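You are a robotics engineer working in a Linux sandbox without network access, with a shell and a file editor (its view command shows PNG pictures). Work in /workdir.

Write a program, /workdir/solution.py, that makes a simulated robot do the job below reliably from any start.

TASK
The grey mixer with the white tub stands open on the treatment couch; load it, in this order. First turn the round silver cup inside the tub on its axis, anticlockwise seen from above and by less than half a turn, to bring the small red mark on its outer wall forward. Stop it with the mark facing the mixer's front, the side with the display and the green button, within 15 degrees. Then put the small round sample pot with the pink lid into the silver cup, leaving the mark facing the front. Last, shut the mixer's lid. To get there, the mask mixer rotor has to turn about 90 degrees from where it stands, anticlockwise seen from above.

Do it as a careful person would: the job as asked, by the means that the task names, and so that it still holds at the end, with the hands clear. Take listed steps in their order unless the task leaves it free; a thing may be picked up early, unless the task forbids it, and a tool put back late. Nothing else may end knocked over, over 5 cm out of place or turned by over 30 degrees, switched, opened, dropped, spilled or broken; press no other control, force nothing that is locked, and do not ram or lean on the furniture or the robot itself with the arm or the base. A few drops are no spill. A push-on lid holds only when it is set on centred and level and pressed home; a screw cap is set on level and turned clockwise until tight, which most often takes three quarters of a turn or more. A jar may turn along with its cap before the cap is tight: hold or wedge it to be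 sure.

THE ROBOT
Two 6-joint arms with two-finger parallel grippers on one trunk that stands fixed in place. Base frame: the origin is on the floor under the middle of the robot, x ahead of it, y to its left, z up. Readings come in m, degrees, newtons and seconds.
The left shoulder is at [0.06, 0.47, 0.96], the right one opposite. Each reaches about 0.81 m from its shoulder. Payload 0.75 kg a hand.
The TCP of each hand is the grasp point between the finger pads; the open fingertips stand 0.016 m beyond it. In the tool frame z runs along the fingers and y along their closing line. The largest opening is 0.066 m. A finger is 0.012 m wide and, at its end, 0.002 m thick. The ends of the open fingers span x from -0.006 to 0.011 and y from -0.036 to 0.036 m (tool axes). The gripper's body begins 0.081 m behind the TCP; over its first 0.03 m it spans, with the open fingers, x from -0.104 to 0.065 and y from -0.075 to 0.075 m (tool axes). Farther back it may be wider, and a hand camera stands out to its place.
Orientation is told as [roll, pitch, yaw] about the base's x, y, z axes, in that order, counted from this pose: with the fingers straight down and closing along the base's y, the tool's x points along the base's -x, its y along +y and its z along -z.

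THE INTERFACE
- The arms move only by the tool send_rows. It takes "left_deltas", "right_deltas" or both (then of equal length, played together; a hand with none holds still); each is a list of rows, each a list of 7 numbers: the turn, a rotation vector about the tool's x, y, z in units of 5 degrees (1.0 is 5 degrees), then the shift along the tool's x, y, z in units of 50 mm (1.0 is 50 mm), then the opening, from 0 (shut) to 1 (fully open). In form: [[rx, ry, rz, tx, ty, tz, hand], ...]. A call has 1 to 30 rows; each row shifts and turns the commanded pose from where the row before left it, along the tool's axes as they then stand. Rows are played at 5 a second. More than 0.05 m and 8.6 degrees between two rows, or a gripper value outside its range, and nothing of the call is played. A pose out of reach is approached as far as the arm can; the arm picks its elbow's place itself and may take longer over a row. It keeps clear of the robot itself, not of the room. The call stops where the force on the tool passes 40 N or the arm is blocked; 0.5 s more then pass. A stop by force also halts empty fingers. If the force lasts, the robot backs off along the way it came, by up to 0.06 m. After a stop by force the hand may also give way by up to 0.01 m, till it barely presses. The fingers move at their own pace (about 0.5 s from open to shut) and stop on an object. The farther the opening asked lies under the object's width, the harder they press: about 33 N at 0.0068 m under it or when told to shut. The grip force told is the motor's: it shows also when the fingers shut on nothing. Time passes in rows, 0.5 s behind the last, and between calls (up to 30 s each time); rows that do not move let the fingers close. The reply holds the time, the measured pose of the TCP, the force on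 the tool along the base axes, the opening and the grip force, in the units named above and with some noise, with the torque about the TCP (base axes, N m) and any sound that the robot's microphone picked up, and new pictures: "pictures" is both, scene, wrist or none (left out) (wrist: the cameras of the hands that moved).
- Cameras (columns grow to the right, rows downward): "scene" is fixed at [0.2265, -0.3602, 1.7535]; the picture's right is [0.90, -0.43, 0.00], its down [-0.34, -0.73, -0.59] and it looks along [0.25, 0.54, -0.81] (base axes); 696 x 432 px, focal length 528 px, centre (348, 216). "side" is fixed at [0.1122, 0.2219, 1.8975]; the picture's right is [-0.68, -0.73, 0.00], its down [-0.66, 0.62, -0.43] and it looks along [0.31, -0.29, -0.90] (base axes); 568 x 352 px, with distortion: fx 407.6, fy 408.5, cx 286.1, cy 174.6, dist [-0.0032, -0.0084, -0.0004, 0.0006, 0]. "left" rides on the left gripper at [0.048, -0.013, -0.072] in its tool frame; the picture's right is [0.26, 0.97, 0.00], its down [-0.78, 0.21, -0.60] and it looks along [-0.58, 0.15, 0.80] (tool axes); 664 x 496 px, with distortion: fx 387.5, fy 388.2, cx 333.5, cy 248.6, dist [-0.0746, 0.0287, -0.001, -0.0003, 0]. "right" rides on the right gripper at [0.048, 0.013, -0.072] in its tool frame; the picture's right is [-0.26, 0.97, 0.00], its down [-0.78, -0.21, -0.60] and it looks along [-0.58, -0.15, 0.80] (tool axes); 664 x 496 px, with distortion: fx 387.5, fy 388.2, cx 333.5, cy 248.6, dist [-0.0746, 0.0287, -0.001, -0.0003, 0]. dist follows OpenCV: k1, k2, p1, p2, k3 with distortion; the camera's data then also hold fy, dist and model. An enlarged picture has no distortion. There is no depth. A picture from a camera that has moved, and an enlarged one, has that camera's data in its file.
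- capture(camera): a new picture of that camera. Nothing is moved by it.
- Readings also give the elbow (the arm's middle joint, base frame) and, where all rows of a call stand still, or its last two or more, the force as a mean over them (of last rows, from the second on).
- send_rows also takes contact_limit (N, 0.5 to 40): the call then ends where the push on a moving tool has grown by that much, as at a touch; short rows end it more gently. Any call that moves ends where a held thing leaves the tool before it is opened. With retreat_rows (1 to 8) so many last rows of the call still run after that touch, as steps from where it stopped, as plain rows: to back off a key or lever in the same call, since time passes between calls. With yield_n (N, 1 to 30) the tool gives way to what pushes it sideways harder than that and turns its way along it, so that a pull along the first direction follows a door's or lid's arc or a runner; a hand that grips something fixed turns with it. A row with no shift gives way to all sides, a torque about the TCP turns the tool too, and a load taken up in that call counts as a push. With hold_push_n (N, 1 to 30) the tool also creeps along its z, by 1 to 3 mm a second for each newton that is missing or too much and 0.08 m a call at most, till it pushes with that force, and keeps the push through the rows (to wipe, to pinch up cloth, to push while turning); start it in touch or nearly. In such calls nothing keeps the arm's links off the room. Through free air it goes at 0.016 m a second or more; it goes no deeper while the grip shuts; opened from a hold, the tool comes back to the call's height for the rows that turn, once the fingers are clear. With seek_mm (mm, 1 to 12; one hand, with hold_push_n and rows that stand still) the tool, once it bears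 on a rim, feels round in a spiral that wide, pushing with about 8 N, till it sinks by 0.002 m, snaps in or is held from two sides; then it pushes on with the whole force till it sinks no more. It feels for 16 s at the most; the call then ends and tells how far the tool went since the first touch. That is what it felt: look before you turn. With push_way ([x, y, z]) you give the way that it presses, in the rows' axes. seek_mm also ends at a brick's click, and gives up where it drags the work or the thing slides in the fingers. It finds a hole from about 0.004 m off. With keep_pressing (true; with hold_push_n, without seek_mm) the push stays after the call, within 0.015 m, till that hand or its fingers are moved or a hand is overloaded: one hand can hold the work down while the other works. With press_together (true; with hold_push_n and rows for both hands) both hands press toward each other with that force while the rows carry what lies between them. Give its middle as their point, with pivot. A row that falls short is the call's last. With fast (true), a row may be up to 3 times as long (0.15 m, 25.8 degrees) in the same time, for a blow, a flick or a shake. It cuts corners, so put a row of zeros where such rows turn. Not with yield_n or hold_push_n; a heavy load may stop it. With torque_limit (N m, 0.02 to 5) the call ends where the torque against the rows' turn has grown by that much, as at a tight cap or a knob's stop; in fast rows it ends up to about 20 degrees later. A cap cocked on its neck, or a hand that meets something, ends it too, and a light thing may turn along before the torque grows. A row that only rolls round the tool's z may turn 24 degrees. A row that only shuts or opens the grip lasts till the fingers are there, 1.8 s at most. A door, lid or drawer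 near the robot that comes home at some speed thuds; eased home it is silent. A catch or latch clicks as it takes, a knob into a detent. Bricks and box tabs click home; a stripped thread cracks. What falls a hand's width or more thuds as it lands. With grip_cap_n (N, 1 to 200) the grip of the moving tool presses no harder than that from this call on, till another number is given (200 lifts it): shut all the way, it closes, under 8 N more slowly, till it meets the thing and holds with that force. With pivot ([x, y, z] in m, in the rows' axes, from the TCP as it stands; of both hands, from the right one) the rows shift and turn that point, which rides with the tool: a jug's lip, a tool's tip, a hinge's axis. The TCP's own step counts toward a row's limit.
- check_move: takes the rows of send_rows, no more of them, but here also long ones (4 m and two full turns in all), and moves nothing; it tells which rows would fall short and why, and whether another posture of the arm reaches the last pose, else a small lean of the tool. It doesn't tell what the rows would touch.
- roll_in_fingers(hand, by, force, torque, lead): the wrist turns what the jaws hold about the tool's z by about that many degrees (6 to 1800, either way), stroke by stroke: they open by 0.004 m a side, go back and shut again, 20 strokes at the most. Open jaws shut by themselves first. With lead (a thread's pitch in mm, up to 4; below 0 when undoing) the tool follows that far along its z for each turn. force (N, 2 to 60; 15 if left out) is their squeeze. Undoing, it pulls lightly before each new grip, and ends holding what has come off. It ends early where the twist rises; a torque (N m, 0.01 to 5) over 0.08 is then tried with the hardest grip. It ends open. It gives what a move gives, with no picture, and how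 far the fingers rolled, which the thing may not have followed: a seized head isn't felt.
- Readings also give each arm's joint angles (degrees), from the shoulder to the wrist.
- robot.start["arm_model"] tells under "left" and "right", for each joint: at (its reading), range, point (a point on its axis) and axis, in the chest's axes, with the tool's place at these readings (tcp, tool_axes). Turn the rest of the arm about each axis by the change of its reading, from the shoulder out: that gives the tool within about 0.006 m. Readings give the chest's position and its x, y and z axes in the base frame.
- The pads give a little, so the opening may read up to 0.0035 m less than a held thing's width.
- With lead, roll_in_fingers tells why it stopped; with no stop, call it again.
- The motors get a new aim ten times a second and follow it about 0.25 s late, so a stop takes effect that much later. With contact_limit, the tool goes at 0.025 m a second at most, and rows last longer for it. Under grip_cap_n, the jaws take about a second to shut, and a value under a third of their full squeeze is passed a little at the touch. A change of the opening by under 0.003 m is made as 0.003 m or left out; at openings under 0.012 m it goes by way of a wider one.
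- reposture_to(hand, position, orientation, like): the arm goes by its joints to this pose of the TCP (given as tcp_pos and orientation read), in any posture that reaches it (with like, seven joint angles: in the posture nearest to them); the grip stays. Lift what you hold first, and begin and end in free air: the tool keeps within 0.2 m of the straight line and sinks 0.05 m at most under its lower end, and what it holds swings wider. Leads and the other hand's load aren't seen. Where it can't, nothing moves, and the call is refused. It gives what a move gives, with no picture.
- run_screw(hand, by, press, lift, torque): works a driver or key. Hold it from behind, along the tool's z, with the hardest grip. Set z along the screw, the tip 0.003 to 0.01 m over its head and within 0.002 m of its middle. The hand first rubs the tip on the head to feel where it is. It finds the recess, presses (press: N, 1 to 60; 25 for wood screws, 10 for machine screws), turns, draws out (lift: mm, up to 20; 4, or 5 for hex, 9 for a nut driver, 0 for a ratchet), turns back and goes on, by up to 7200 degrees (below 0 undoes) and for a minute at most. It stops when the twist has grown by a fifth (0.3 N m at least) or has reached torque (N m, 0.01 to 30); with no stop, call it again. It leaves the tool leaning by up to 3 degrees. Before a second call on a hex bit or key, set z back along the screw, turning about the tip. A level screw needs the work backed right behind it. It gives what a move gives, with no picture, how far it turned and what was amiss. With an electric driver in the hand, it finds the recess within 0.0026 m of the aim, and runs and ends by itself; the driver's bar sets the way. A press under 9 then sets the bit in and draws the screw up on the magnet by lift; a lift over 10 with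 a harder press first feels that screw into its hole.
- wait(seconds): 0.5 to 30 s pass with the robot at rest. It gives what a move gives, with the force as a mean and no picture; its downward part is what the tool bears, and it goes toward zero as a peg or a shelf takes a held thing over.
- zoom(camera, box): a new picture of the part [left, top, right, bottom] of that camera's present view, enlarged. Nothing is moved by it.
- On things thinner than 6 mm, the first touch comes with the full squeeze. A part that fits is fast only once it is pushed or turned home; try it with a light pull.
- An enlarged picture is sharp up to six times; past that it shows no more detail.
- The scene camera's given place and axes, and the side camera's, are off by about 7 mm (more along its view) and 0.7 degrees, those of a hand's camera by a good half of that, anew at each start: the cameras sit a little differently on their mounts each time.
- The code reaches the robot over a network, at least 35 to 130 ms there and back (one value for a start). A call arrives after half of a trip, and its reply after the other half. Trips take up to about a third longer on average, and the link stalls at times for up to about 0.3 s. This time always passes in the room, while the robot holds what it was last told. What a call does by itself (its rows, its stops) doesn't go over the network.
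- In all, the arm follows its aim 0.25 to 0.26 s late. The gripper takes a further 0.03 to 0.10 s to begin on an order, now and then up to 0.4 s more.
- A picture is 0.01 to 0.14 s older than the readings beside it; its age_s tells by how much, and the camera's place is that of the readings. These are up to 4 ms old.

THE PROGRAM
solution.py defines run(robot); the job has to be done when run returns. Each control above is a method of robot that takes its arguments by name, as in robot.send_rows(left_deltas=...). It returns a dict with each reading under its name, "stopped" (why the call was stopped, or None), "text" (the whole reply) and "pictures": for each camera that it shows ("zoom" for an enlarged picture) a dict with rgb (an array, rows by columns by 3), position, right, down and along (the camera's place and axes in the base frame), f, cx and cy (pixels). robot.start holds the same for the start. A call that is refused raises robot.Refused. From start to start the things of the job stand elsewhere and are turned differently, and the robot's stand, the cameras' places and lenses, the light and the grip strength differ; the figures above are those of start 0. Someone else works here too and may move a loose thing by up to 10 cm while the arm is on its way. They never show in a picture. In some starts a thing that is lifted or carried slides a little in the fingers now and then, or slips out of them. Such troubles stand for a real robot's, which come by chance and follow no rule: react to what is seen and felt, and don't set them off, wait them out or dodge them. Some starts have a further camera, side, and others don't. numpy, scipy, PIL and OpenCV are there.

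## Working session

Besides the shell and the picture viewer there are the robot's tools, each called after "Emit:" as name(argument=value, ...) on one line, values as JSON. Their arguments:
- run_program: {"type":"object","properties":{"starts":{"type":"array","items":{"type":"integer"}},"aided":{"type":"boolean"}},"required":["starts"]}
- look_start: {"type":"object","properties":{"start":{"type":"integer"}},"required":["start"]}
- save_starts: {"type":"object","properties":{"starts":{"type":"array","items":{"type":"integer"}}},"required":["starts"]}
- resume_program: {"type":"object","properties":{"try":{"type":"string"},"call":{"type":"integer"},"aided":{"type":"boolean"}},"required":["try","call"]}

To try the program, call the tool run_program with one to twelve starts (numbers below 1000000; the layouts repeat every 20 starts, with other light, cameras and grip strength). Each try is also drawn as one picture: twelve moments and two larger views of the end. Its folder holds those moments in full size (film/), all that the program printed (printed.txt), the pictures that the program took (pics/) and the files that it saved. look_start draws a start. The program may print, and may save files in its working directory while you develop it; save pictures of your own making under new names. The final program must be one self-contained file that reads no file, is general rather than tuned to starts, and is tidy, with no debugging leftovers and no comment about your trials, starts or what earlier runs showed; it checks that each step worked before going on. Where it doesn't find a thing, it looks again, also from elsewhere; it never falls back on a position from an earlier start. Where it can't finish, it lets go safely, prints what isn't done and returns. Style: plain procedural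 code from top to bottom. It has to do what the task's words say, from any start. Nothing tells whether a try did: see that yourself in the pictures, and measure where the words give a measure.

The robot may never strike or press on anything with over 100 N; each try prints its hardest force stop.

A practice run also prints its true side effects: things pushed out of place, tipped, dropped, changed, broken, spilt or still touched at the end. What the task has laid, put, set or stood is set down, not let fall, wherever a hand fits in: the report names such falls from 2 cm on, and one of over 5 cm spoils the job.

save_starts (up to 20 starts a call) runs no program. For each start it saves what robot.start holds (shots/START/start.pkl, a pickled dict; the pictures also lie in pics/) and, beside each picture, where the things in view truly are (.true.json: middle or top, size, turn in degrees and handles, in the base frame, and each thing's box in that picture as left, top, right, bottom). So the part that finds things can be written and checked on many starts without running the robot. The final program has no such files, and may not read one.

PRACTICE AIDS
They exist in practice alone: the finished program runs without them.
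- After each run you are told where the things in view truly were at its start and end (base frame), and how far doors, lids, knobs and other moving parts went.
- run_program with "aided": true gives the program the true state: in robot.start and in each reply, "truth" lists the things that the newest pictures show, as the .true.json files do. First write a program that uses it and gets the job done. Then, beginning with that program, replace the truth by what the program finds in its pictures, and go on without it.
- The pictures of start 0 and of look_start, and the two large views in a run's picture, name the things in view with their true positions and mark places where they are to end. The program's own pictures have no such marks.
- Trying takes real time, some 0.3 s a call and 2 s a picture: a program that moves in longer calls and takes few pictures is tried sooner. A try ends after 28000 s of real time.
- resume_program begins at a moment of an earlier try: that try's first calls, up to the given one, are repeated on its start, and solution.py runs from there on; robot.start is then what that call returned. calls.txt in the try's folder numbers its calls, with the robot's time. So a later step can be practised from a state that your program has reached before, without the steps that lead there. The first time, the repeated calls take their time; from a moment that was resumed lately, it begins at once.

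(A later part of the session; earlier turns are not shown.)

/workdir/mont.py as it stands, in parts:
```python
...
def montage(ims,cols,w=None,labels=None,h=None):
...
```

```bash
cd /workdir && cat dev.py && cat ba.py && cat fing.py && cat base.py && cat mont.py && cat show.py
```

```text
import numpy as np, cv2, pickle, json
from scipy.spatial.transform import Rotation as Rot
from scipy.optimize import least_squares
from scipy import ndimage as ndi
from mont import montage
from base import pose,rpy,unit,frame,DOWN
def load(run): return pickle.load(open(run+'/log.pkl','rb'))
def truthM(truth):
    T={t['name']:t for t in truth}
    c=np.array(T['mask mixer rotor']['pivot']); c[2]=0
    ax=T['mask mixer lid']['axis']
    M=np.eye(4); M[:3,:3]=Rot.from_euler('z',np.round(np.degrees(np.arctan2(ax[1],ax[0]))-90),degrees=True).as_matrix(); M[:3,3]=c
    return M
def camT(p):
    T=np.eye(4); T[:3,:3]=Rot.from_matrix(np.c_[p['right'],p['down'],p['along']]).as_matrix(); T[:3,3]=p['position']; return T
def flat(p):
    if 'dist' not in p: return p['rgb']
    K=np.array([[p['f'],0,p['cx']],[0,p['fy'],p['cy']],[0,0,1]]);K2=K.copy();K2[1,1]=p['f']
    return cv2.undistort(p['rgb'],K,np.array(p['dist']),None,K2)
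def proj(p,T,P):
    q=(P-T[:3,3])@T[:3,:3]
    return np.stack([p['cx']+p['f']*q[...,0]/q[...,2],p['cy']+p['f']*q[...,1]/q[...,2]],-1)
def rsq(h,r,n=64,hv=None):
    hv=hv or h
    out=[]
    for k,(sx,sy) in enumerate([(1,1),(-1,1),(-1,-1),(1,-1)]):
        a=np.radians(90*k+np.linspace(0,90,7))
        arc=np.c_[sx*(h-r)+r*np.cos(a),sy*(hv-r)+r*np.sin(a)]
        out.append(arc)
    res=[]
    for k in range(4):
        res.append(out[k]); a,b=out[k][-1],out[(k+1)%4][0]
        res.append(a+(b-a)*np.linspace(0,1,12)[1:-1,None])
    return np.vstack(res)
def circ(r,n=48):
    a=np.arange(n)*2*np.pi/n; return r*np.c_[np.cos(a),np.sin(a)]
def atz(c,z): return np.c_[c,np.full(len(c),z)]
def gam(im,g=0.75): return (255*(im[...,::-1]/255.)**g).astype(np.uint8).copy()
from dev import *
par=dict(a=.08,ro=.028,zo=.888,b=.072,ri=.02,rc=.041,rci=.037,zc=.84,s0=.005,s1=.165,lw=.08,lr=.026,n0=-.002,n1=.006,cw=.078,zt=.81,u1=-.114,u0=-.135,z0=.762,dv0=0.0,dv1=.066,dz0=.776,dz1=.799,zs=.765,ab=.08)
def seg(a,b,n=10):
    a,b=np.array(a,float),np.array(b,float);t=(np.arange(n)+.5)/n
    return a+(b-a)*t[:,None],np.tile(unit(b-a),(n,1))
def loop(c):
    d=np.roll(c,-1,0)-np.roll(c,1,0); return c,d/np.linalg.norm(d,axis=1)[:,None]
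A=np.radians(85);S=np.array([-np.cos(A),0,np.sin(A)]);N=np.array([np.sin(A),0,np.cos(A)]);PV=np.array([.083,0,.895])
def model(p,eye):
    out=[]
    def add(name,c,vis=None):
        P,D=c
        v=np.ones(len(P),bool) if vis is None else vis(P,D)
        out.append((P,D,v,[name]*len(P)))
    def through(P,D):
        q=P+(eye-P)*((.89-P[:,2])/(eye[2]-P[:,2]))[:,None]
        return np.abs(q[:,:2]).max(1)<.068
    add('outer',loop(atz(rsq(p['a'],p['ro']),p['zo'])),lambda P,D:np.sum(np.cross(D,[0,0,1])*(eye-P),1)<0)
    add('inner',loop(atz(rsq(p['b'],p['ri']),.89)),lambda P,D:np.sum(np.cross(D,[0,0,1])*(eye-P),1)>0)
    add('cupo',loop(atz(circ(p['rc']),p['zc'])),lambda P,D:through(P,D)&(np.sum(np.cross(D,[0,0,1])*(eye-P),1)<0))
    add('cupi',loop(atz(circ(p['rci']),p['zc'])),lambda P,D:through(P,D)&(np.sum(np.cross(D,[0,0,1])*(eye-P),1)>0))
    add('seam',loop(atz(rsq(p['ab'],p['ro']),p['zs'])),lambda P,D:(np.sum(np.cross(D,[0,0,1])*(eye-P),1)>0.05)&(P[:,0]>-.06))
    c=rsq((p['s1']-p['s0'])/2,p['lr'],hv=p['lw'])
    for nm,n,sg in (('lid0',p['n0'],1),('lid1',p['n1'],-1)):
        L=PV+(c[:,:1]+(p['s1']+p['s0'])/2)*S+c[:,1:]*[0,1,0]+n*N
        ctr=L.mean(0)
        def vis(P,D):
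            o=np.cross(D,N); o*=np.sign(np.sum(o*(P-ctr),1))[:,None]
            return (np.sum(o*(eye-P),1)>0)!=(((eye-P)@N)*sg<0)
        add(nm,loop(L),vis)
    if eye[0]<-.1:
        sl=lambda z,v:[p['u0']+(p['u1']-p['u0'])*(z-p['z0'])/(p['zt']-p['z0']),v,z]
        for k,(z0,v0,z1,v1) in enumerate([(p['dz0'],p['dv0'],p['dz0'],p['dv1']),(p['dz1'],p['dv0'],p['dz1'],p['dv1']),(p['dz0'],p['dv0'],p['dz1'],p['dv0']),(p['dz0'],p['dv1'],p['dz1'],p['dv1'])]):
            add('disp',seg(sl(z0,v0),sl(z1,v1),6 if k<2 else 3))
        add('cfront',seg([p['u0'],-.07,p['z0'] if eye[0]>-.135 else .74],[p['u0'],.07,p['z0'] if eye[0]>-.135 else .74]))
        add('ctop',seg([p['u1'],-.07,p['zt']],[p['u1'],.07,p['zt']]))
        for sg in (-1,1):
            if sg*eye[1]<.07:
                add('cside',seg([p['u1'],sg*p['cw'],p['zt']],[-.085,sg*p['cw'],p['zt']],4))
                add('cside',seg([p['u1'],sg*p['cw'],p['zt']],[p['u0'],sg*p['cw'],p['z0']],4))
    P,D,v=[np.concatenate([o[i] for o in out]) for i in range(3)]
    nm=np.array(sum([o[3] for o in out],[]))
    # hidden behind the lid
    t=((PV-P)@N)/((eye-P)@N); q=P+(eye-P)*t[:,None]-PV
    hid=(t>0.01)&(t<1)&(np.abs(q[:,1])<.085)&(q@S>0)&(q@S<.17)&~np.char.startswith(nm,'lid')
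    return P,D,v&~hid,nm
def move(T,x):
    U=T.copy(); U[:3,:3]=T[:3,:3]@Rot.from_rotvec(x[:3]).as_matrix(); U[:3,3]+=x[3:]; return U
def prep(p): return cv2.GaussianBlur(np.sqrt(flat(p).astype(np.float32)/255),(0,0),.8)
def normals(p,T,P,D):
    uv=proj(p,T,P);t=proj(p,T,P+1e-4*D)-uv;t/=np.linalg.norm(t,axis=1)[:,None];return uv,np.c_[-t[:,1],t[:,0]],t
def profile(im,uv,n,t,L):
    o=np.arange(-L-1,L+2)
    acc=0
    for k in (-2,0,2):
        g=(uv[:,None]+n[:,None]*o[None,:,None]+k*t[:,None]).astype(np.float32)
        acc=acc+cv2.remap(im,g[...,0],g[...,1],cv2.INTER_LINEAR,borderMode=cv2.BORDER_REPLICATE)
    return np.linalg.norm(acc[:,2:]-acc[:,:-2],axis=2)/3
def peaks(Sx,L,sig):
    o=np.arange(-L,L+1);ism=np.zeros_like(Sx,bool);ism[:,1:-1]=(Sx[:,1:-1]>=Sx[:,2:])&(Sx[:,1:-1]>Sx[:,:-2])
    W=np.where(ism,np.minimum(Sx,.08)*np.exp(-.5*(o/sig)**2),0);k=W.argmax(1).clip(1,2*L-1);i=np.arange(len(k))
    a,b,c=Sx[i,k-1],Sx[i,k],Sx[i,k+1]
    return o[k]+np.clip(.5*(a-c)/np.minimum(a-2*b+c,-1e-9),-.5,.5),np.where(W.max(1)>0,np.minimum(b,.06)/.06,0)
def coarse(p,im,T,P,D,R=60):
    gx,gy=[cv2.Sobel(im,cv2.CV_32F,*o)/4 for o in ((1,0),(0,1))]
    c=cv2.GaussianBlur((gx*gx-gy*gy).sum(2),(0,0),1.2);s=cv2.GaussianBlur((2*gx*gy).sum(2),(0,0),1.2)
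    mp=[]
    for k in range(12):
        e=np.sqrt(np.maximum(0,c*np.cos(k*np.pi/6)+s*np.sin(k*np.pi/6)));mp.append(cv2.GaussianBlur(cv2.dilate(e/(e+.03),np.ones((3,3))),(0,0),1.5))
    mp=np.array(mp);mp-=mp.mean(0);mp=np.pad(mp,((0,0),(2*R,2*R),(2*R,2*R)))
    best=(-1e9,)
    for roll in np.radians(np.arange(-6,6.1,1.5)):
      for dz in (-.012,-.006,0,.006,.012):
        U=move(T,np.r_[0,0,roll,T[:3,2]*dz]);uv,n,t=normals(p,U,P,D);b=np.round(np.arctan2(n[:,1],n[:,0])/np.pi*12).astype(int)%12
        acc=0
        for (u,v),k in zip(np.round(uv).astype(int),b):
            if -R<u<im.shape[1]+R and -R<v<im.shape[0]+R: acc=acc+mp[k,v+R:v+3*R,u+R:u+3*R]
        j=np.unravel_index(acc.argmax(),acc.shape)
        if acc.max()>best[0]: best=(acc.max(),move(U,np.r_[(j[0]-R)/p['f'],-(j[1]-R)/p['f'],0,0,0,0]))
    return best[1]
if __name__=='__main__':
    V=[]
    for run,tags in (('003_start10',['topz','toplz','frontz','leftz']),('004_start2',['front','diag','side','scene']),('004_start14',['front','diag','side','scene'])):
        L=dict(load('runs/'+run));M=truthM((L.get('start') or L['top'])['truth'])
        for t in tags:
            p=L[t]['pictures']['zoom'];T0=np.linalg.inv(M)@camT(p);im=prep(p)
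            P,D,v,nm=model(par,T0[:3,3]);V.append(dict(p=p,im=im,T0=T0,T=coarse(p,im,T0,P[v],D[v]),tag=run[4:]+t))
    keys=list(par)
    p0=dict(par)
    for it,Lr in enumerate([10,8,8,6,6,5,4,4,3,3,3]):
        for w in V:
            P,D,v,nm=model(par,w['T0'][:3,3]);uv,n,t=normals(w['p'],w['T'],P,D);H,W=w['im'].shape[:2]
            v&=(uv[:,0]>3)&(uv[:,0]<W-3)&(uv[:,1]>3)&(uv[:,1]<H-3)
            o,wt=peaks(profile(w['im'],uv,n,t,Lr),Lr,Lr*.6);w.update(q=uv+n*o[:,None],n=n,w=wt*v,nm=nm)
        free=it>=2
        def res(x):
            pp=dict(zip(keys,np.array([par[k] for k in keys])+x[:len(keys)]*free));r=[]
            for i,w in enumerate(V):
                T=move(w['T'],x[len(keys)+6*i:][:6]);P=model(pp,w['T0'][:3,3])[0]
                r.append(np.sum((proj(w['p'],T,P)-w['q'])*w['n'],1)*w['w']);r.append((T[:3,3]-w['T0'][:3,3])/.01)
            r.append([(pp[k]-p0[k])/(.01 if k not in('a','ab') else .0002) for k in keys])
            return np.concatenate(r)
        x=np.zeros(len(keys)+6*len(V))
        r0=res(x);J=np.array([(res(x+1e-5*e)-r0)/1e-5 for e in np.eye(len(x))]).T
        for _ in range(15):
            r=r0+J@x;ww=1/(1+(r/(Lr*.2))**2);x=-np.linalg.solve(J.T@(J*ww[:,None])+1e-3*np.eye(len(x)),J.T@(ww*r0))
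        if free:
            for k,d in zip(keys,x): par[k]+=d
        for i,w in enumerate(V): w['T']=move(w['T'],x[len(keys)+6*i:][:6])
    print({k:round(float(v),4) for k,v in par.items()})
    ims=[]
    for w in V:
        T,T0=w['T'],w['T0'];print(w['tag'],np.round((T[:3,3]-T0[:3,3])*1000,1),np.round(np.degrees(Rot.from_matrix(T[:3,:3]@T0[:3,:3].T).as_rotvec()),1))
        im=gam(w['p']['rgb']);P,D,v,nm=model(par,T0[:3,3])
        for u in proj(w['p'],T,P[v]): cv2.circle(im,tuple(np.int32(u*8)),10,(0,255,0),-1,cv2.LINE_AA,3)
        ims.append(im)
    cv2.imwrite('v/a.png',montage([ims[i] for i in (0,1,3,4,5,7,8,10,11)],3,640,h=480))
from dev import *
from ba import seg,move,prep,normals,profile,peaks
par=dict(xa=.008,xb=-.004,ye=.0005,yo=.002,yi=0.,ox=.32,oy=.39,ix=-.32,iy=.05)
def model(p,g):
    P=[];D=[]
    for s in (-1,1):
        for a,b,n in (([p['xb']+.001,g/2+p['ye'],.016],[p['xa']-.001,g/2+p['ye'],.016],6),
            (np.array([p['xa'],g/2+p['yo'],.016])+.001*np.array([p['ox'],p['oy'],-1]),np.array([p['xa'],g/2+p['yo'],.016])+.022*np.array([p['ox'],p['oy'],-1]),12),
            (np.array([p['xb'],g/2+p['yi'],.016])+.002*np.array([p['ix'],p['iy'],-1]),np.array([p['xb'],g/2+p['yi'],.016])+.03*np.array([p['ix'],p['iy'],-1]),12)):
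            q,d=seg(np.array(a)*[1,s,1],np.array(b)*[1,s,1],n);P.append(q);D.append(d)
    return np.vstack(P),np.vstack(D)
V=[]
for i in range(20):
    s=pickle.load(open(f'shots/{i}/start.pkl','rb'))
    for h in ('left','right'):
        p=s['pictures'][h];t,R=pose(s,h);U=np.eye(4);U[:3,:3]=R;U[:3,3]=t
        T0=np.linalg.inv(U)@camT(p)
        V.append(dict(p=p,im=prep(p),T0=T0,T=T0.copy(),g=s[h+'_finger_gap'],tag=f'{i}{h}'))
for h in ('left','right'): print(np.round(np.mean([w['T0'] for w in V if h in w['tag']],0),4))
for w in V:
    P,D=model(par,w['g']);uv,n,t=normals(w['p'],w['T0'],P,D);S=profile(w['im'],uv,n,t,60);S=ndi.gaussian_filter1d(ndi.maximum_filter1d(np.minimum(S,.15),3,1),2,1)
    g=np.stack(np.meshgrid(*[np.arange(-.01,.0101,.0007)]*3),-1).reshape(-1,3)
    o=np.sum((proj(w['p'],w['T0'],P[None]-g[:,None])-uv)*n,-1)
    sc=S[np.arange(len(P)),np.clip(np.round(o).astype(int)+60,0,120)].mean(1)
    w['T'][:3,3]+=g[sc.argmax()]
keys=list(par);p0=dict(par)
for it,Lr in enumerate([14,12,10,8,6,5,4,4,3,3]):
    for w in V:
        P,D=model(par,w['g']);uv,n,t=normals(w['p'],w['T'],P,D)
        S=profile(w['im'],uv,n,t,Lr)
        o,wt=peaks(S/3,Lr,Lr*.6);w.update(q=uv+n*o[:,None],n=n,w=wt)
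    def res(x):
        pp=dict(zip(keys,np.array([par[k] for k in keys])+x[:len(keys)]));r=[];P=model(pp,.066)[0]
        for i,w in enumerate(V):
            T=move(w['T'],x[len(keys)+6*i:][:6])
            r.append(np.sum((proj(w['p'],T,P)-w['q'])*w['n'],1)*w['w']);r.append((T[:3,3]-w['T0'][:3,3])/.003);r.append(Rot.from_matrix(T[:3,:3].T@w['T0'][:3,:3]).as_rotvec()/.003)
        r.append([(pp[k]-p0[k])/(.01 if abs(p0[k])<.02 else .3) for k in keys])
        return np.concatenate(r)
    x=np.zeros(len(keys)+6*len(V))
    r0=res(x);J=np.array([(res(x+1e-5*e)-r0)/1e-5 for e in np.eye(len(x))]).T
    rob=np.r_[np.tile(np.r_[np.ones(60),np.zeros(6)],len(V)),np.zeros(len(keys))]
    for _ in range(15):
        r=r0+J@x;ww=1/(1+rob*(r/(Lr*.25))**2);x=-np.linalg.solve(J.T@(J*ww[:,None])+1e-3*np.eye(len(x)),J.T@(ww*r0))
    for k,d in zip(keys,x): par[k]+=d
    for i,w in enumerate(V): w['T']=move(w['T'],x[len(keys)+6*i:][:6])
    print(Lr,np.median(np.abs(r[rob>0])))
print({k:round(float(v),4) for k,v in par.items()})
d=np.array([(w['T'][:3,3]-w['T0'][:3,3])*1000 for w in V]);print(d.mean(0),d.std(0),d[::2].mean(0),d[1::2].mean(0),abs(d).max(0))
print(np.round(np.array([np.degrees(Rot.from_matrix(w['T'][:3,:3].T@w['T0'][:3,:3]).as_rotvec()) for w in V]).std(0),2))
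ims=[]
for w in V[:12]:
    im=gam(flat(w['p']),.55);P,D=model(par,w['g'])
    for u in proj(w['p'],w['T'],P): cv2.circle(im,tuple(np.int32(u*8)),12,(0,255,0),-1,cv2.LINE_AA,3)
    ims.append(im[90:350,50:620])
cv2.imwrite('v/a.png',montage(ims,3,570))
import numpy as np, cv2, pickle, time
from scipy.spatial.transform import Rotation as Rot
DOWN=np.diag([-1.,1.,-1.])
def pose(r,h):
    return np.array(r[h+'_tcp_pos']), Rot.from_euler('xyz',r[h+'_orientation'],degrees=True).as_matrix()@DOWN
def rpy(R): return [float(a) for a in Rot.from_matrix(R@DOWN).as_euler('xyz',degrees=True)]
def unit(v): v=np.array(v,float); return v/np.linalg.norm(v)
def frame(z,x):
    z=unit(z); x=unit(np.array(x)-z*np.dot(x,z)); return np.c_[x,np.cross(z,x),z]
def rows_to(p0,R0,p1,R1,g,step=0.03,turn=7):
    w=Rot.from_matrix(R0.T@R1).as_rotvec()
    n=int(max(1,np.ceil(np.linalg.norm(p1-p0)/step),np.ceil(np.degrees(np.linalg.norm(w))/turn)))
    rows=[];R=R0
    for i in range(n):
        rows.append([float(a) for a in np.r_[np.degrees(w)/n/5,R.T@(p1-p0)/n/0.05,g]])
        R=R@Rot.from_rotvec(w/n).as_matrix()
    return rows
LOG=[]
def keep(tag,r):
    LOG.append((tag,r)); return r
def dump(): pickle.dump(LOG,open('log.pkl','wb'))
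import sys,cv2,numpy as np
def montage(ims,cols,w=None,labels=None,h=None):
    if w is None: w=ims[0].shape[1]
    if h is None: h=int(round(ims[0].shape[0]*w/ims[0].shape[1]))
    rows=(len(ims)+cols-1)//cols
    M=np.zeros((rows*h,cols*w,3),np.uint8)
    for i,im in enumerate(ims):
        s=min(w/im.shape[1],h/im.shape[0])
        t=cv2.resize(im,(min(w,int(round(im.shape[1]*s))),min(h,int(round(im.shape[0]*s)))),interpolation=cv2.INTER_AREA if s<1 else cv2.INTER_CUBIC)
        if labels: cv2.putText(t,str(labels[i]),(4,16),0,0.5,(0,255,255),1,cv2.LINE_AA)
        M[i//cols*h:i//cols*h+t.shape[0],i%cols*w:i%cols*w+t.shape[1]]=t
    return M
if __name__=='__main__':
    out,cols,w=sys.argv[1],int(sys.argv[2]),int(sys.argv[3])
    fs=sys.argv[4:]
    cv2.imwrite(out,montage([cv2.imread(f) for f in fs],cols,w,[f.replace('/pics','').replace('.png','')[-28:] for f in fs]))
import sys,pickle,cv2,numpy as np
from mont import montage
L=pickle.load(open(sys.argv[1]+'/log.pkl','rb'))
cols,w=int(sys.argv[2]),int(sys.argv[3]); tags=sys.argv[4:]
ims=[];lab=[]
for t,r in L:
    if tags and t not in tags: continue
    for n,p in r.get('pictures',{}).items():
        ims.append((255*(p['rgb'][...,::-1]/255.)**0.75).astype(np.uint8));lab.append(t+':'+n)
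print(lab)
cv2.imwrite('v/a.png',montage(ims,cols,w,lab))
```

```bash
cd /workdir && cat e4.py && cat summ.py && python summ.py 0 1 2 3 4 5 6 7 8 9 10 11 12 13 14 15 16 17 18 19 && cat shots/0/pics/000_scene.true.json | head -c 3500 && python show.py runs/005_start2 3 560
```

```text
def run(robot):
    s=robot.start
    T={t['name']:t for t in s['truth']}
    c=np.array(T['mask mixer rotor']['pivot']); c[2]=0
    h='right'; st={'r':s}
    def rep(tag):
        r=st['r'];p,R=pose(r,h);t={t['name']:t for t in r.get('truth',[])}
        print(tag,np.round(p-c,4),r[h+'_orientation'],r[h+'_force'],r[h+'_moment'],r[h+'_finger_gap'],r[h+'_grasp_force'],r['stopped'],t.get('mask mixer rotor',{}).get('now'),t.get('mask mixer lid',{}).get('now'),t.get('mask mixer rotor',{}).get('pivot'),[l for l in r['text'].split('\n') if 'sound' in l or 'heard' in l])
    def go(p,R,g,n=1,step=0.03,turn=7,**kw):
        for i in range(n):
            p0,R0=pose(st['r'],h); rows=rows_to(p0,R0,c+p,R,g,step,turn)
            for k in range(0,len(rows),30): st['r']=robot.send_rows(**{h+'_deltas':rows[k:k+30]},**kw)
        rep('go')
    def ori(yaw,lean,az=180):
        a=np.radians(az)
        return Rot.from_rotvec(np.radians(lean)*np.array([-np.sin(a),np.cos(a),0])).as_matrix()@Rot.from_euler('z',yaw,degrees=True).as_matrix()@DOWN
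    R=ori(150,10)
    st['r']=robot.reposture_to(hand=h,position=list(c+[-0.08,0,1.08]),orientation=rpy(R)); rep('rp'); print(st['r'][h+'_joint angles'])
    P=np.array([0,0,0.844])
    go(P-0.12*R[:,2],R,0.6,3)
    keep('above',robot.capture(camera=h))
    go(P-0.05*R[:,2],R,0.6,3,step=0.015)
    keep('near',robot.capture(camera=h))
    go(P,R,0.6,3,step=0.01)
    keep('in',robot.capture(camera=h))
    st['r']=robot.send_rows(right_deltas=[[0,0,0,0,0,0,1]]*3); rep('open')
    keep('open',robot.capture(camera=h))
    for i in range(4):
        st['r']=robot.send_rows(right_deltas=[[0,0,-1,0,0,0,1]]*3); rep('roll')
    keep('rolled',robot.capture(camera=h))
    st['r']=robot.send_rows(right_deltas=[[0,0,0,0,0,0,.6]]*3); rep('close')
    R=ori(210,10)
    go(P-0.15*R[:,2],R,0.6,1)
    go(np.array([-0.08,0,1.1]),R,0.6,1)
    # lid
    R=ori(45,45,225)
    st['r']=robot.reposture_to(hand=h,position=list(c+[-0.03,0,1.14]),orientation=rpy(R)); rep('rp'); print(st['r'][h+'_joint angles'])
    R=ori(90,50,270)
    go(np.array([0.0,-0.12,1.13]),R,0,1)
    go(np.array([0.11,-0.14,1.08]),R,0,1)
    piv=np.array([.083,-0.062,.895])
    def at(ang,s,n):
        a=np.radians(ang); return piv+s*np.array([-np.cos(a),0,np.sin(a)])+n*np.array([np.sin(a),0,np.cos(a)])
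    go(at(85,.145,.04),R,0,2)
    keep('behind',robot.capture(camera='scene'))
    for ang in (80,72,64,56,48,40,30,20,10,3,-2):
        go(at(ang,.145,.018),R,0,1,step=0.006)
        if ang in (64,30,-2): keep('lid%d'%ang,robot.capture(camera='scene'))
    go(at(0,.145,.1),R,0,1)
    dump()
import pickle,json,glob,sys
import numpy as np
for i in sys.argv[1:]:
    s=pickle.load(open(f'shots/{i}/start.pkl','rb'))
    T={}
    vis={}
    for f in glob.glob(f'shots/{i}/pics/*.true.json'):
        for t in json.load(open(f))['things']:
            T[t['name']]=t
            if 'box' in t: vis.setdefault(t['name'],[]).append(f.split('_')[-1][:-10])
    m=T.get('mask mixer',{});r=T.get('mask mixer rotor',{});p=T.get('sample pot of cream',{});l=T.get('mask mixer lid',{});c=T.get('mask mixer rotor cup',{})
    print(i,'mix',m.get('centre'),m.get('size'),m.get('yaw'),m.get('foot_top_z'),'rot',r.get('centre'),r.get('now'),c.get('yaw'),c.get('size'),'pot',p.get('centre'),p.get('size'),'lid',l.get('now'),l.get('pivot'),l.get('handles'))
    print('    L',s['left_tcp_pos'],s['left_orientation'],'R',s['right_tcp_pos'],s['right_orientation'],'chest',s['chest position'],list(s['pictures']),s['pictures']['scene']['position'],'pot in',vis.get('sample pot of cream'),[k for k in T if 'mixer' not in k and 'pot' not in k], s['arm_model']['left']['point'][1])
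0 mix [0.413, -0.1, 0.815] [0.16, 0.215, 0.15] -90.0 [0.74, 0.89] rot [0.44, -0.1, 0.813] 180.0 90.0 [0.072, 0.072] pot [0.486, 0.178, 0.749] [0.031, 0.031, 0.019] lid 85.0 [0.523, -0.1, 0.895] [[0.546, -0.1, 1.036]]
    L [0.3004, 0.4705, 1.1969] [0.0, 0.4, -0.1] R [0.2491, -0.1489, 1.1978] [-0.5, 0.2, 0.1] chest [0.0001, -0.0001, 0.9599] ['scene', 'right', 'left', 'side'] [ 0.2265 -0.3602  1.7535] pot in ['side', 'scene', 'right', 'left'] [] [0.06, 0.47, 0.0]
1 mix None None None None rot [0.453, 0.028, 0.813] 180.0 135.0 [0.072, 0.072] pot [0.375, 0.126, 0.749] [0.031, 0.031, 0.019] lid 85.0 [0.511, 0.087, 0.895] [[0.527, 0.103, 1.036]]
    L [0.3003, 0.4704, 1.1584] [0.1, 0.4, -0.1] R [0.3003, -0.4699, 1.1585] [0.0, 0.3, -0.2] chest [0.0001, 0.0, 0.9601] ['scene', 'right', 'left', 'side'] [0.365  0.6075 1.7404] pot in ['side', 'scene', 'left'] [] [0.06, 0.47, 0.0]
2 mix [0.362, -0.15, 0.815] [0.16, 0.215, 0.15] -90.0 [0.74, 0.89] rot [0.39, -0.15, 0.813] 180.0 90.0 [0.072, 0.072] pot [0.387, 0.066, 0.749] [0.031, 0.031, 0.019] lid 85.0 [0.473, -0.15, 0.895] [[0.496, -0.15, 1.036]]
    L [0.3007, 0.4704, 1.1954] [-0.1, 0.4, -0.1] R [0.2843, -0.2122, 1.1975] [-0.5, 0.4, 0.0] chest [-0.0, 0.0001, 0.9602] ['scene', 'right', 'left', 'side'] [0.8883 0.4811 1.6131] pot in ['side', 'scene', 'right', 'left'] [] [0.06, 0.47, 0.0]
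3 mix [0.412, -0.15, 0.815] [0.16, 0.215, 0.15] -90.0 [0.74, 0.89] rot [0.44, -0.15, 0.813] 180.0 90.0 [0.072, 0.072] pot [0.356, 0.058, 0.749] [0.031, 0.031, 0.019] lid 85.0 [0.523, -0.15, 0.895] [[0.546, -0.15, 1.036]]
    L [0.3004, 0.4705, 1.195] [0.0, 0.4, 0.0] R [0.2923, -0.1999, 1.1978] [-0.4, 0.1, 0.0] chest [-0.0001, -0.0, 0.9599] ['scene', 'right', 'left', 'side'] [0.8574 0.4756 1.7006] pot in ['side', 'scene', 'right'] [] [0.06, 0.47, 0.0]
4 mix [0.413, -0.15, 0.815] [0.16, 0.215, 0.15] -90.0 [0.74, 0.89] rot [0.44, -0.15, 0.813] 180.0 90.0 [0.072, 0.072] pot [0.459, 0.116, 0.749] [0.031, 0.031, 0.019] lid 85.0 [0.523, -0.15, 0.895] [[0.546, -0.15, 1.036]]
    L [0.3009, 0.4702, 1.1956] [0.0, 0.4, 0.2] R [0.2715, -0.2278, 1.1976] [-0.4, 0.3, 0.0] chest [-0.0001, -0.0001, 0.96] ['scene', 'right', 'left', 'side'] [0.9797 0.7349 1.9182] pot in ['side', 'scene', 'right', 'left'] [] [0.06, 0.47, 0.0]
5 mix None None None None rot [0.49, -0.05, 0.813] 180.0 90.0 [0.072, 0.072] pot [0.475, 0.09, 0.749] [0.031, 0.031, 0.019] lid 85.0 [0.573, -0.05, 0.895] [[0.596, -0.05, 1.036]]
    L [0.3007, 0.4703, 1.1967] [0.0, 0.3, 0.0] R [0.2592, -0.1312, 1.1975] [-0.5, 0.2, 0.0] chest [0.0001, 0.0, 0.9601] ['scene', 'right', 'left', 'side'] [1.0673 0.7236 1.8873] pot in ['side', 'scene', 'left'] [] [0.06, 0.47, 0.0]
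6 mix [0.412, -0.1, 0.815] [0.16, 0.215, 0.15] -90.0 [0.74, 0.89] rot [0.44, -0.1, 0.813] 180.0 90.0 [0.072, 0.072] pot [0.412, 0.104, 0.749] [0.031, 0.031, 0.019] lid 85.0 [0.523, -0.1, 0.895] [[0.546, -0.1, 1.036]]
    L [0.3009, 0.4697, 1.1967] [0.0, 0.3, 0.1] R [0.257, -0.1342, 1.1973] [-0.5, 0.3, 0.0] chest [-0.0, 0.0, 0.96] ['scene', 'right', 'left', 'side'] [ 0.2568 -0.5836  1.5174] pot in ['side', 'scene', 'right', 'left'] [] [0.06, 0.47, 0.0]
7 mix [0.363, -0.15, 0.815] [0.16, 0.215, 0.15] -90.0 [0.74, 0.89] rot [0.39, -0.15, 0.813] 180.0 90.0 [0.072, 0.072] pot [0.409, 0.12, 0.749] [0.031, 0.031, 0.019] lid 85.0 [0.473, -0.15, 0.895] [[0.496, -0.15, 1.036]]
    L [0.3009, 0.4703, 1.1938] [0.0, 0.3, 0.0] R [0.2684, -0.2317, 1.1977] [-0.5, 0.3, 0.1] chest [0.0, 0.0001, 0.9599] ['scene', 'right', 'left', 'side'] [0.9495 0.6077 1.9765] pot in ['side', 'scene', 'right', 'left'] [] [0.06, 0.47, 0.0]
8 mix [0.412, -0.1, 0.815] [0.16, 0.215, 0.15] -90.0 [0.74, 0.89] rot [0.44, -0.1, 0.813] 180.0 90.0 [0.072, 0.072] pot [0.469, 0.127, 0.749] [0.031, 0.031, 0.019] lid 85.0 [0.523, -0.1, 0.895] [[0.546, -0.1, 1.036]]
    L [0.3008, 0.4698, 1.1944] [0.1, 0.4, 0.1] R [0.2532, -0.1411, 1.1978] [-0.4, 0.3, 0.1] chest [0.0, -0.0001, 0.96] ['scene', 'right', 'left', 'side'] [ 0.2467 -0.5651  1.5454] pot in ['side', 'scene', 'right', 'left'] [] [0.06, 0.47, 0.0]
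9 mix None None None None rot [0.523, -0.042, 0.813] 180.0 135.0 [0.072, 0.072] pot [0.424, 0.057, 0.749] [0.031, 0.031, 0.019] lid 85.0 [0.582, 0.016, 0.895] [[0.598, 0.032, 1.036]]
    L [0.2611, 0.1269, 1.1969] [0.1, 0.2, -0.1] R [0.3002, -0.4696, 1.1584] [0.0, 0.3, -0.1] chest [0.0001, 0.0, 0.96] ['scene', 'right', 'left', 'side'] [ 0.2732 -0.6956  1.6681] pot in ['side', 'scene', 'left'] [] [0.06, 0.47, 0.0]
10 mix [0.327, 0.256, 0.815] [0.16, 0.215, 0.15] -45.0 [0.74, 0.89] rot [0.347, 0.276, 0.813] 180.0 135.0 [0.072, 0.072] pot [0.267, 0.376, 0.749] [0.031, 0.031, 0.019] lid 85.0 [0.405, 0.334, 0.895] [[0.421, 0.351, 1.036]]
    L [0.2826, 0.3087, 1.1981] [0.4, 0.4, -0.1] R [0.3005, -0.4696, 1.159] [0.1, 0.2, -0.1] chest [-0.0, -0.0001, 0.96] ['scene', 'right', 'left', 'side'] [-0.3762  0.3704  1.5412] pot in ['side', 'scene', 'left'] [] [0.06, 0.47, 0.0]
11 mix [0.412, -0.1, 0.815] [0.16, 0.215, 0.15] -90.0 [0.74, 0.89] rot [0.44, -0.1, 0.813] 180.0 90.0 [0.072, 0.072] pot [0.372, 0.014, 0.749] [0.031, 0.031, 0.019] lid 85.0 [0.523, -0.1, 0.895] [[0.546, -0.1, 1.036]]
    L [0.3009, 0.4702, 1.1937] [0.0, 0.3, -0.1] R [0.3009, -0.1876, 1.1974] [-0.4, 0.4, 0.0] chest [0.0, -0.0001, 0.96] ['scene', 'right', 'left', 'side'] [0.8102 0.5386 1.67  ] pot in ['side', 'scene', 'right'] [] [0.06, 0.47, 0.0]
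12 mix None None None None rot [0.49, -0.05, 0.813] 180.0 90.0 [0.072, 0.072] pot [0.56, 0.211, 0.749] [0.031, 0.031, 0.019] lid 85.0 [0.573, -0.05, 0.895] [[0.596, -0.05, 1.036]]
    L [0.2588, 0.1311, 1.1976] [0.4, 0.4, -0.2] R [0.2614, -0.1263, 1.1963] [-0.4, 0.2, 0.0] chest [0.0002, 0.0001, 0.96] ['scene', 'right', 'left', 'side'] [0.8673 0.5327 1.4993] pot in ['side', 'scene', 'left'] [] [0.06, 0.47, 0.0]
13 mix None None None None rot [0.44, -0.05, 0.813] 180.0 90.0 [0.072, 0.072] pot [0.523, 0.227, 0.749] [0.031, 0.031, 0.019] lid 85.0 [0.523, -0.05, 0.895] [[0.546, -0.05, 1.036]]
    L [0.3005, 0.4701, 1.1591] [0.0, 0.1, 0.1] R [0.3005, -0.4695, 1.1582] [0.1, 0.4, 0.1] chest [0.0002, 0.0001, 0.9599] ['scene', 'right', 'left', 'side'] [0.2116 0.5485 1.7826] pot in ['side', 'scene'] [] [0.06, 0.47, 0.0]
14 mix None None None None rot [0.49, -0.15, 0.813] 180.0 90.0 [0.072, 0.072] pot [0.48, 0.13, 0.749] [0.031, 0.031, 0.019] lid 85.0 [0.573, -0.15, 0.895] [[0.596, -0.15, 1.036]]
    L [0.3006, 0.4703, 1.1965] [0.0, 0.4, 0.0] R [0.2494, -0.1483, 1.1976] [-0.5, 0.3, 0.0] chest [0.0001, -0.0, 0.9601] ['scene', 'right', 'left', 'side'] [ 0.6172 -0.6245  1.4709] pot in ['side', 'scene', 'left'] [] [0.06, 0.47, 0.0]
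15 mix [0.413, -0.1, 0.815] [0.16, 0.215, 0.15] -90.0 [0.74, 0.89] rot [0.44, -0.1, 0.813] 180.0 90.0 [0.072, 0.072] pot [0.498, 0.156, 0.749] [0.031, 0.031, 0.019] lid 85.0 [0.523, -0.1, 0.895] [[0.546, -0.1, 1.036]]
    L [0.3007, 0.4705, 1.1931] [0.0, 0.5, 0.0] R [0.2982, -0.1911, 1.1978] [-0.3, 0.3, 0.1] chest [0.0001, -0.0, 0.9599] ['scene', 'right', 'left', 'side'] [ 0.2888 -0.5966  1.5145] pot in ['side', 'scene', 'right', 'left'] [] [0.06, 0.47, 0.0]
16 mix [0.412, -0.1, 0.815] [0.16, 0.215, 0.15] -90.0 [0.74, 0.89] rot [0.44, -0.1, 0.813] 180.0 90.0 [0.072, 0.072] pot [0.497, 0.047, 0.749] [0.031, 0.031, 0.019] lid 85.0 [0.523, -0.1, 0.895] [[0.546, -0.1, 1.036]]
    L [0.3006, 0.4695, 1.1931] [0.0, 0.5, 0.1] R [0.2988, -0.1907, 1.1972] [-0.5, 0.4, 0.1] chest [0.0, 0.0001, 0.96] ['scene', 'right', 'left', 'side'] [0.8036 0.5929 1.6331] pot in ['side', 'scene', 'right', 'left'] [] [0.06, 0.47, 0.0]
17 mix [0.413, -0.05, 0.815] [0.16, 0.215, 0.15] -90.0 [0.74, 0.89] rot [0.44, -0.05, 0.813] 180.0 90.0 [0.072, 0.072] pot [0.416, 0.128, 0.749] [0.031, 0.031, 0.019] lid 85.0 [0.523, -0.05, 0.895] [[0.546, -0.05, 1.036]]
    L [0.3012, 0.4703, 1.1925] [-0.1, 0.4, -0.1] R [0.2557, -0.1376, 1.1972] [-0.6, 0.3, 0.1] chest [-0.0002, -0.0, 0.9599] ['scene', 'right', 'left', 'side'] [0.9264 0.8083 1.8937] pot in ['side', 'scene', 'right', 'left'] [] [0.06, 0.47, 0.0]
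18 mix None None None None rot [0.44, -0.05, 0.813] 180.0 90.0 [0.072, 0.072] pot [0.505, 0.114, 0.749] [0.031, 0.031, 0.019] lid 85.0 [0.523, -0.05, 0.895] [[0.546, -0.05, 1.036]]
    L [0.3006, 0.4704, 1.1955] [0.0, 0.4, -0.2] R [0.2488, -0.1489, 1.1979] [-0.4, 0.3, 0.1] chest [-0.0001, 0.0001, 0.9599] ['scene', 'right', 'left', 'side'] [0.8572 0.4607 1.6651] pot in ['side', 'scene', 'left'] [] [0.06, 0.47, 0.0]
19 mix None None None None rot [0.39, -0.15, 0.813] 180.0 90.0 [0.072, 0.072] pot [0.303, 0.002, 0.749] [0.031, 0.031, 0.019] lid 85.0 [0.473, -0.15, 0.895] [[0.496, -0.15, 1.036]]
    L [0.3006, 0.4698, 1.196] [0.1, 0.5, 0.1] R [0.3103, -0.3265, 1.1985] [-0.3, 0.2, 0.1] chest [-0.0001, -0.0, 0.96] ['scene', 'right', 'left', 'side'] [0.8491 0.4424 1.5913] pot in ['side', 'scene'] [] [0.06, 0.47, 0.0]
{"time_s": 0.0, "things": [{"name": "mask mixer rotor", "centre": [0.44, -0.1, 0.813], "moves": "turns", "axis": [0.0, 0.0, 1.0], "pivot": [0.44, -0.1, 0.8], "now": 180.0, "shut_open": [0.0, 360.0], "box": [377, 352, 425, 405]}, {"name": "sample pot of cream", "centre": [0.486, 0.178, 0.749], "size": [0.031, 0.031, 0.019], "yaw": 166.0, "tilt": 0, "foot_top_z": [0.74, 0.759], "box": [349, 259, 362, 267]}, {"name": "mask mixer rotor cup", "top": [0.44, -0.1, 0.802], "size": [0.072, 0.072], "yaw": 90.0}, {"name": "mask mixer lid", "centre": [0.518, -0.1, 0.98], "handles": [[0.546, -0.1, 1.036]], "moves": "turns", "axis": [0.0, 1.0, 0.0], "pivot": [0.523, -0.1, 0.895], "now": 85.0, "shut_open": [0.0, 100.0], "box": [422, 265, 485, 379]}, {"name": "mask mixer start button", "centre": [0.314, -0.148, 0.785], "handles": [[0.311, -0.148, 0.787]], "moves": "slides", "axis": [0.91, 0.0, -0.41], "now": -0.0, "shut_open": [0.0, 0.003]}, {"name": "mask mixer", "centre": [0.413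, -0.1, 0.815], "size": [0.16, 0.215, 0.15], "yaw": -90.0, "tilt": 0, "foot_top_z": [0.74, 0.89], "box": [324, 312, 463, 432]}]}['above:right', 'near:right', 'in:right', 'open:right', 'rolled:right', 'behind:scene', 'lid64:scene', 'lid30:scene', 'lid-2:scene']
```

View /workdir/start0/pics/000_scene.png

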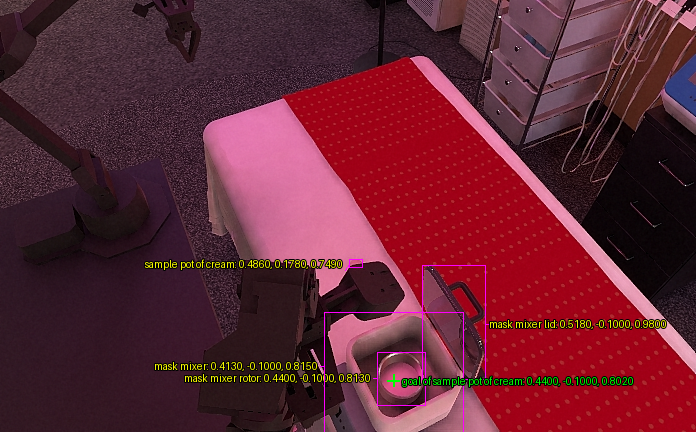

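View /workdir/v/a.png

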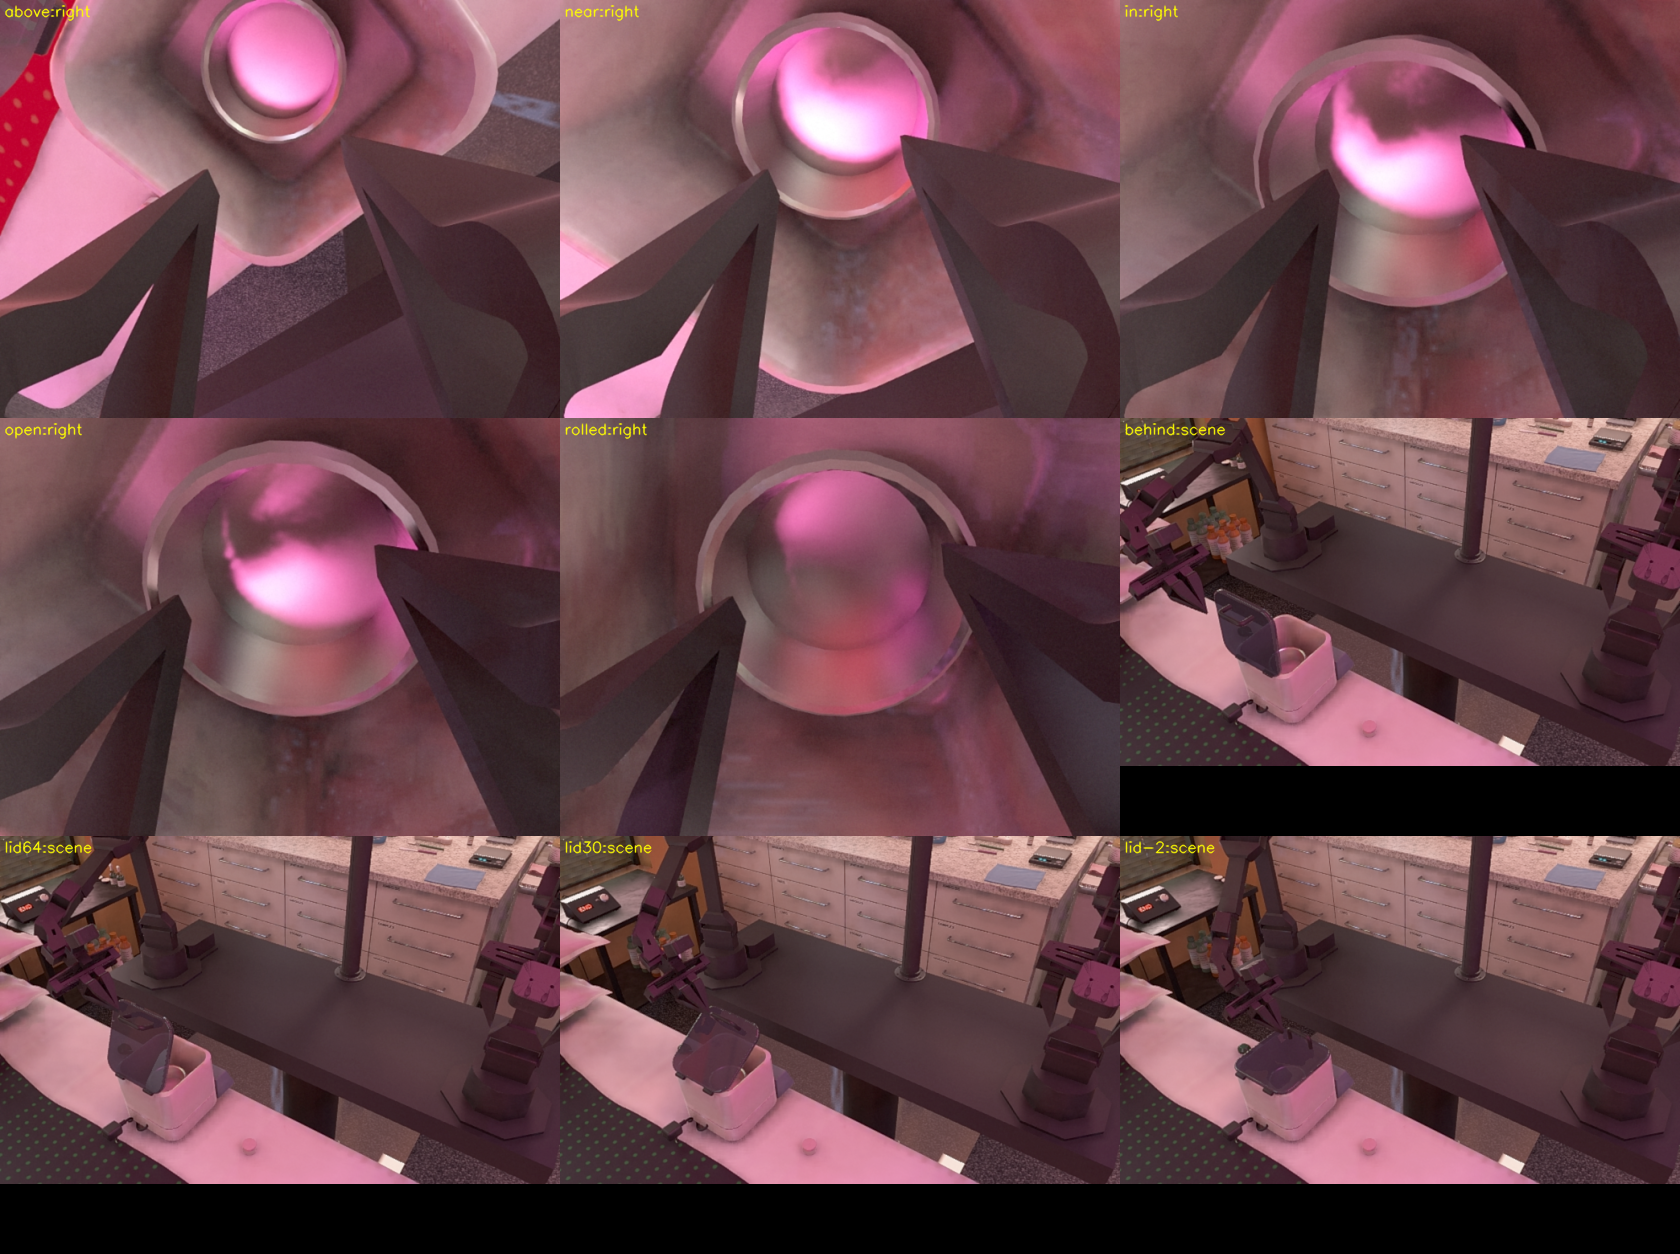

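```bash
cd /workdir && python - <<'E'
import cv2,numpy as np
from mont import montage
ims=[cv2.imread(f'shots/{i}/pics/000_scene.png') for i in range(20)]
ims=[(255*(im/255.)**0.75).astype(np.uint8) for im in ims]
cv2.imwrite('v/b.png',montage(ims,4,480,list(range(20))))
ims=[cv2.imread(f'shots/{i}/pics/000_side.png') for i in range(20)]
ims=[(255*(im/255.)**0.75).astype(np.uint8) for im in ims]
cv2.imwrite('v/c.png',montage(ims,4,480,list(range(20))))
E
```

```text
(no output)
```

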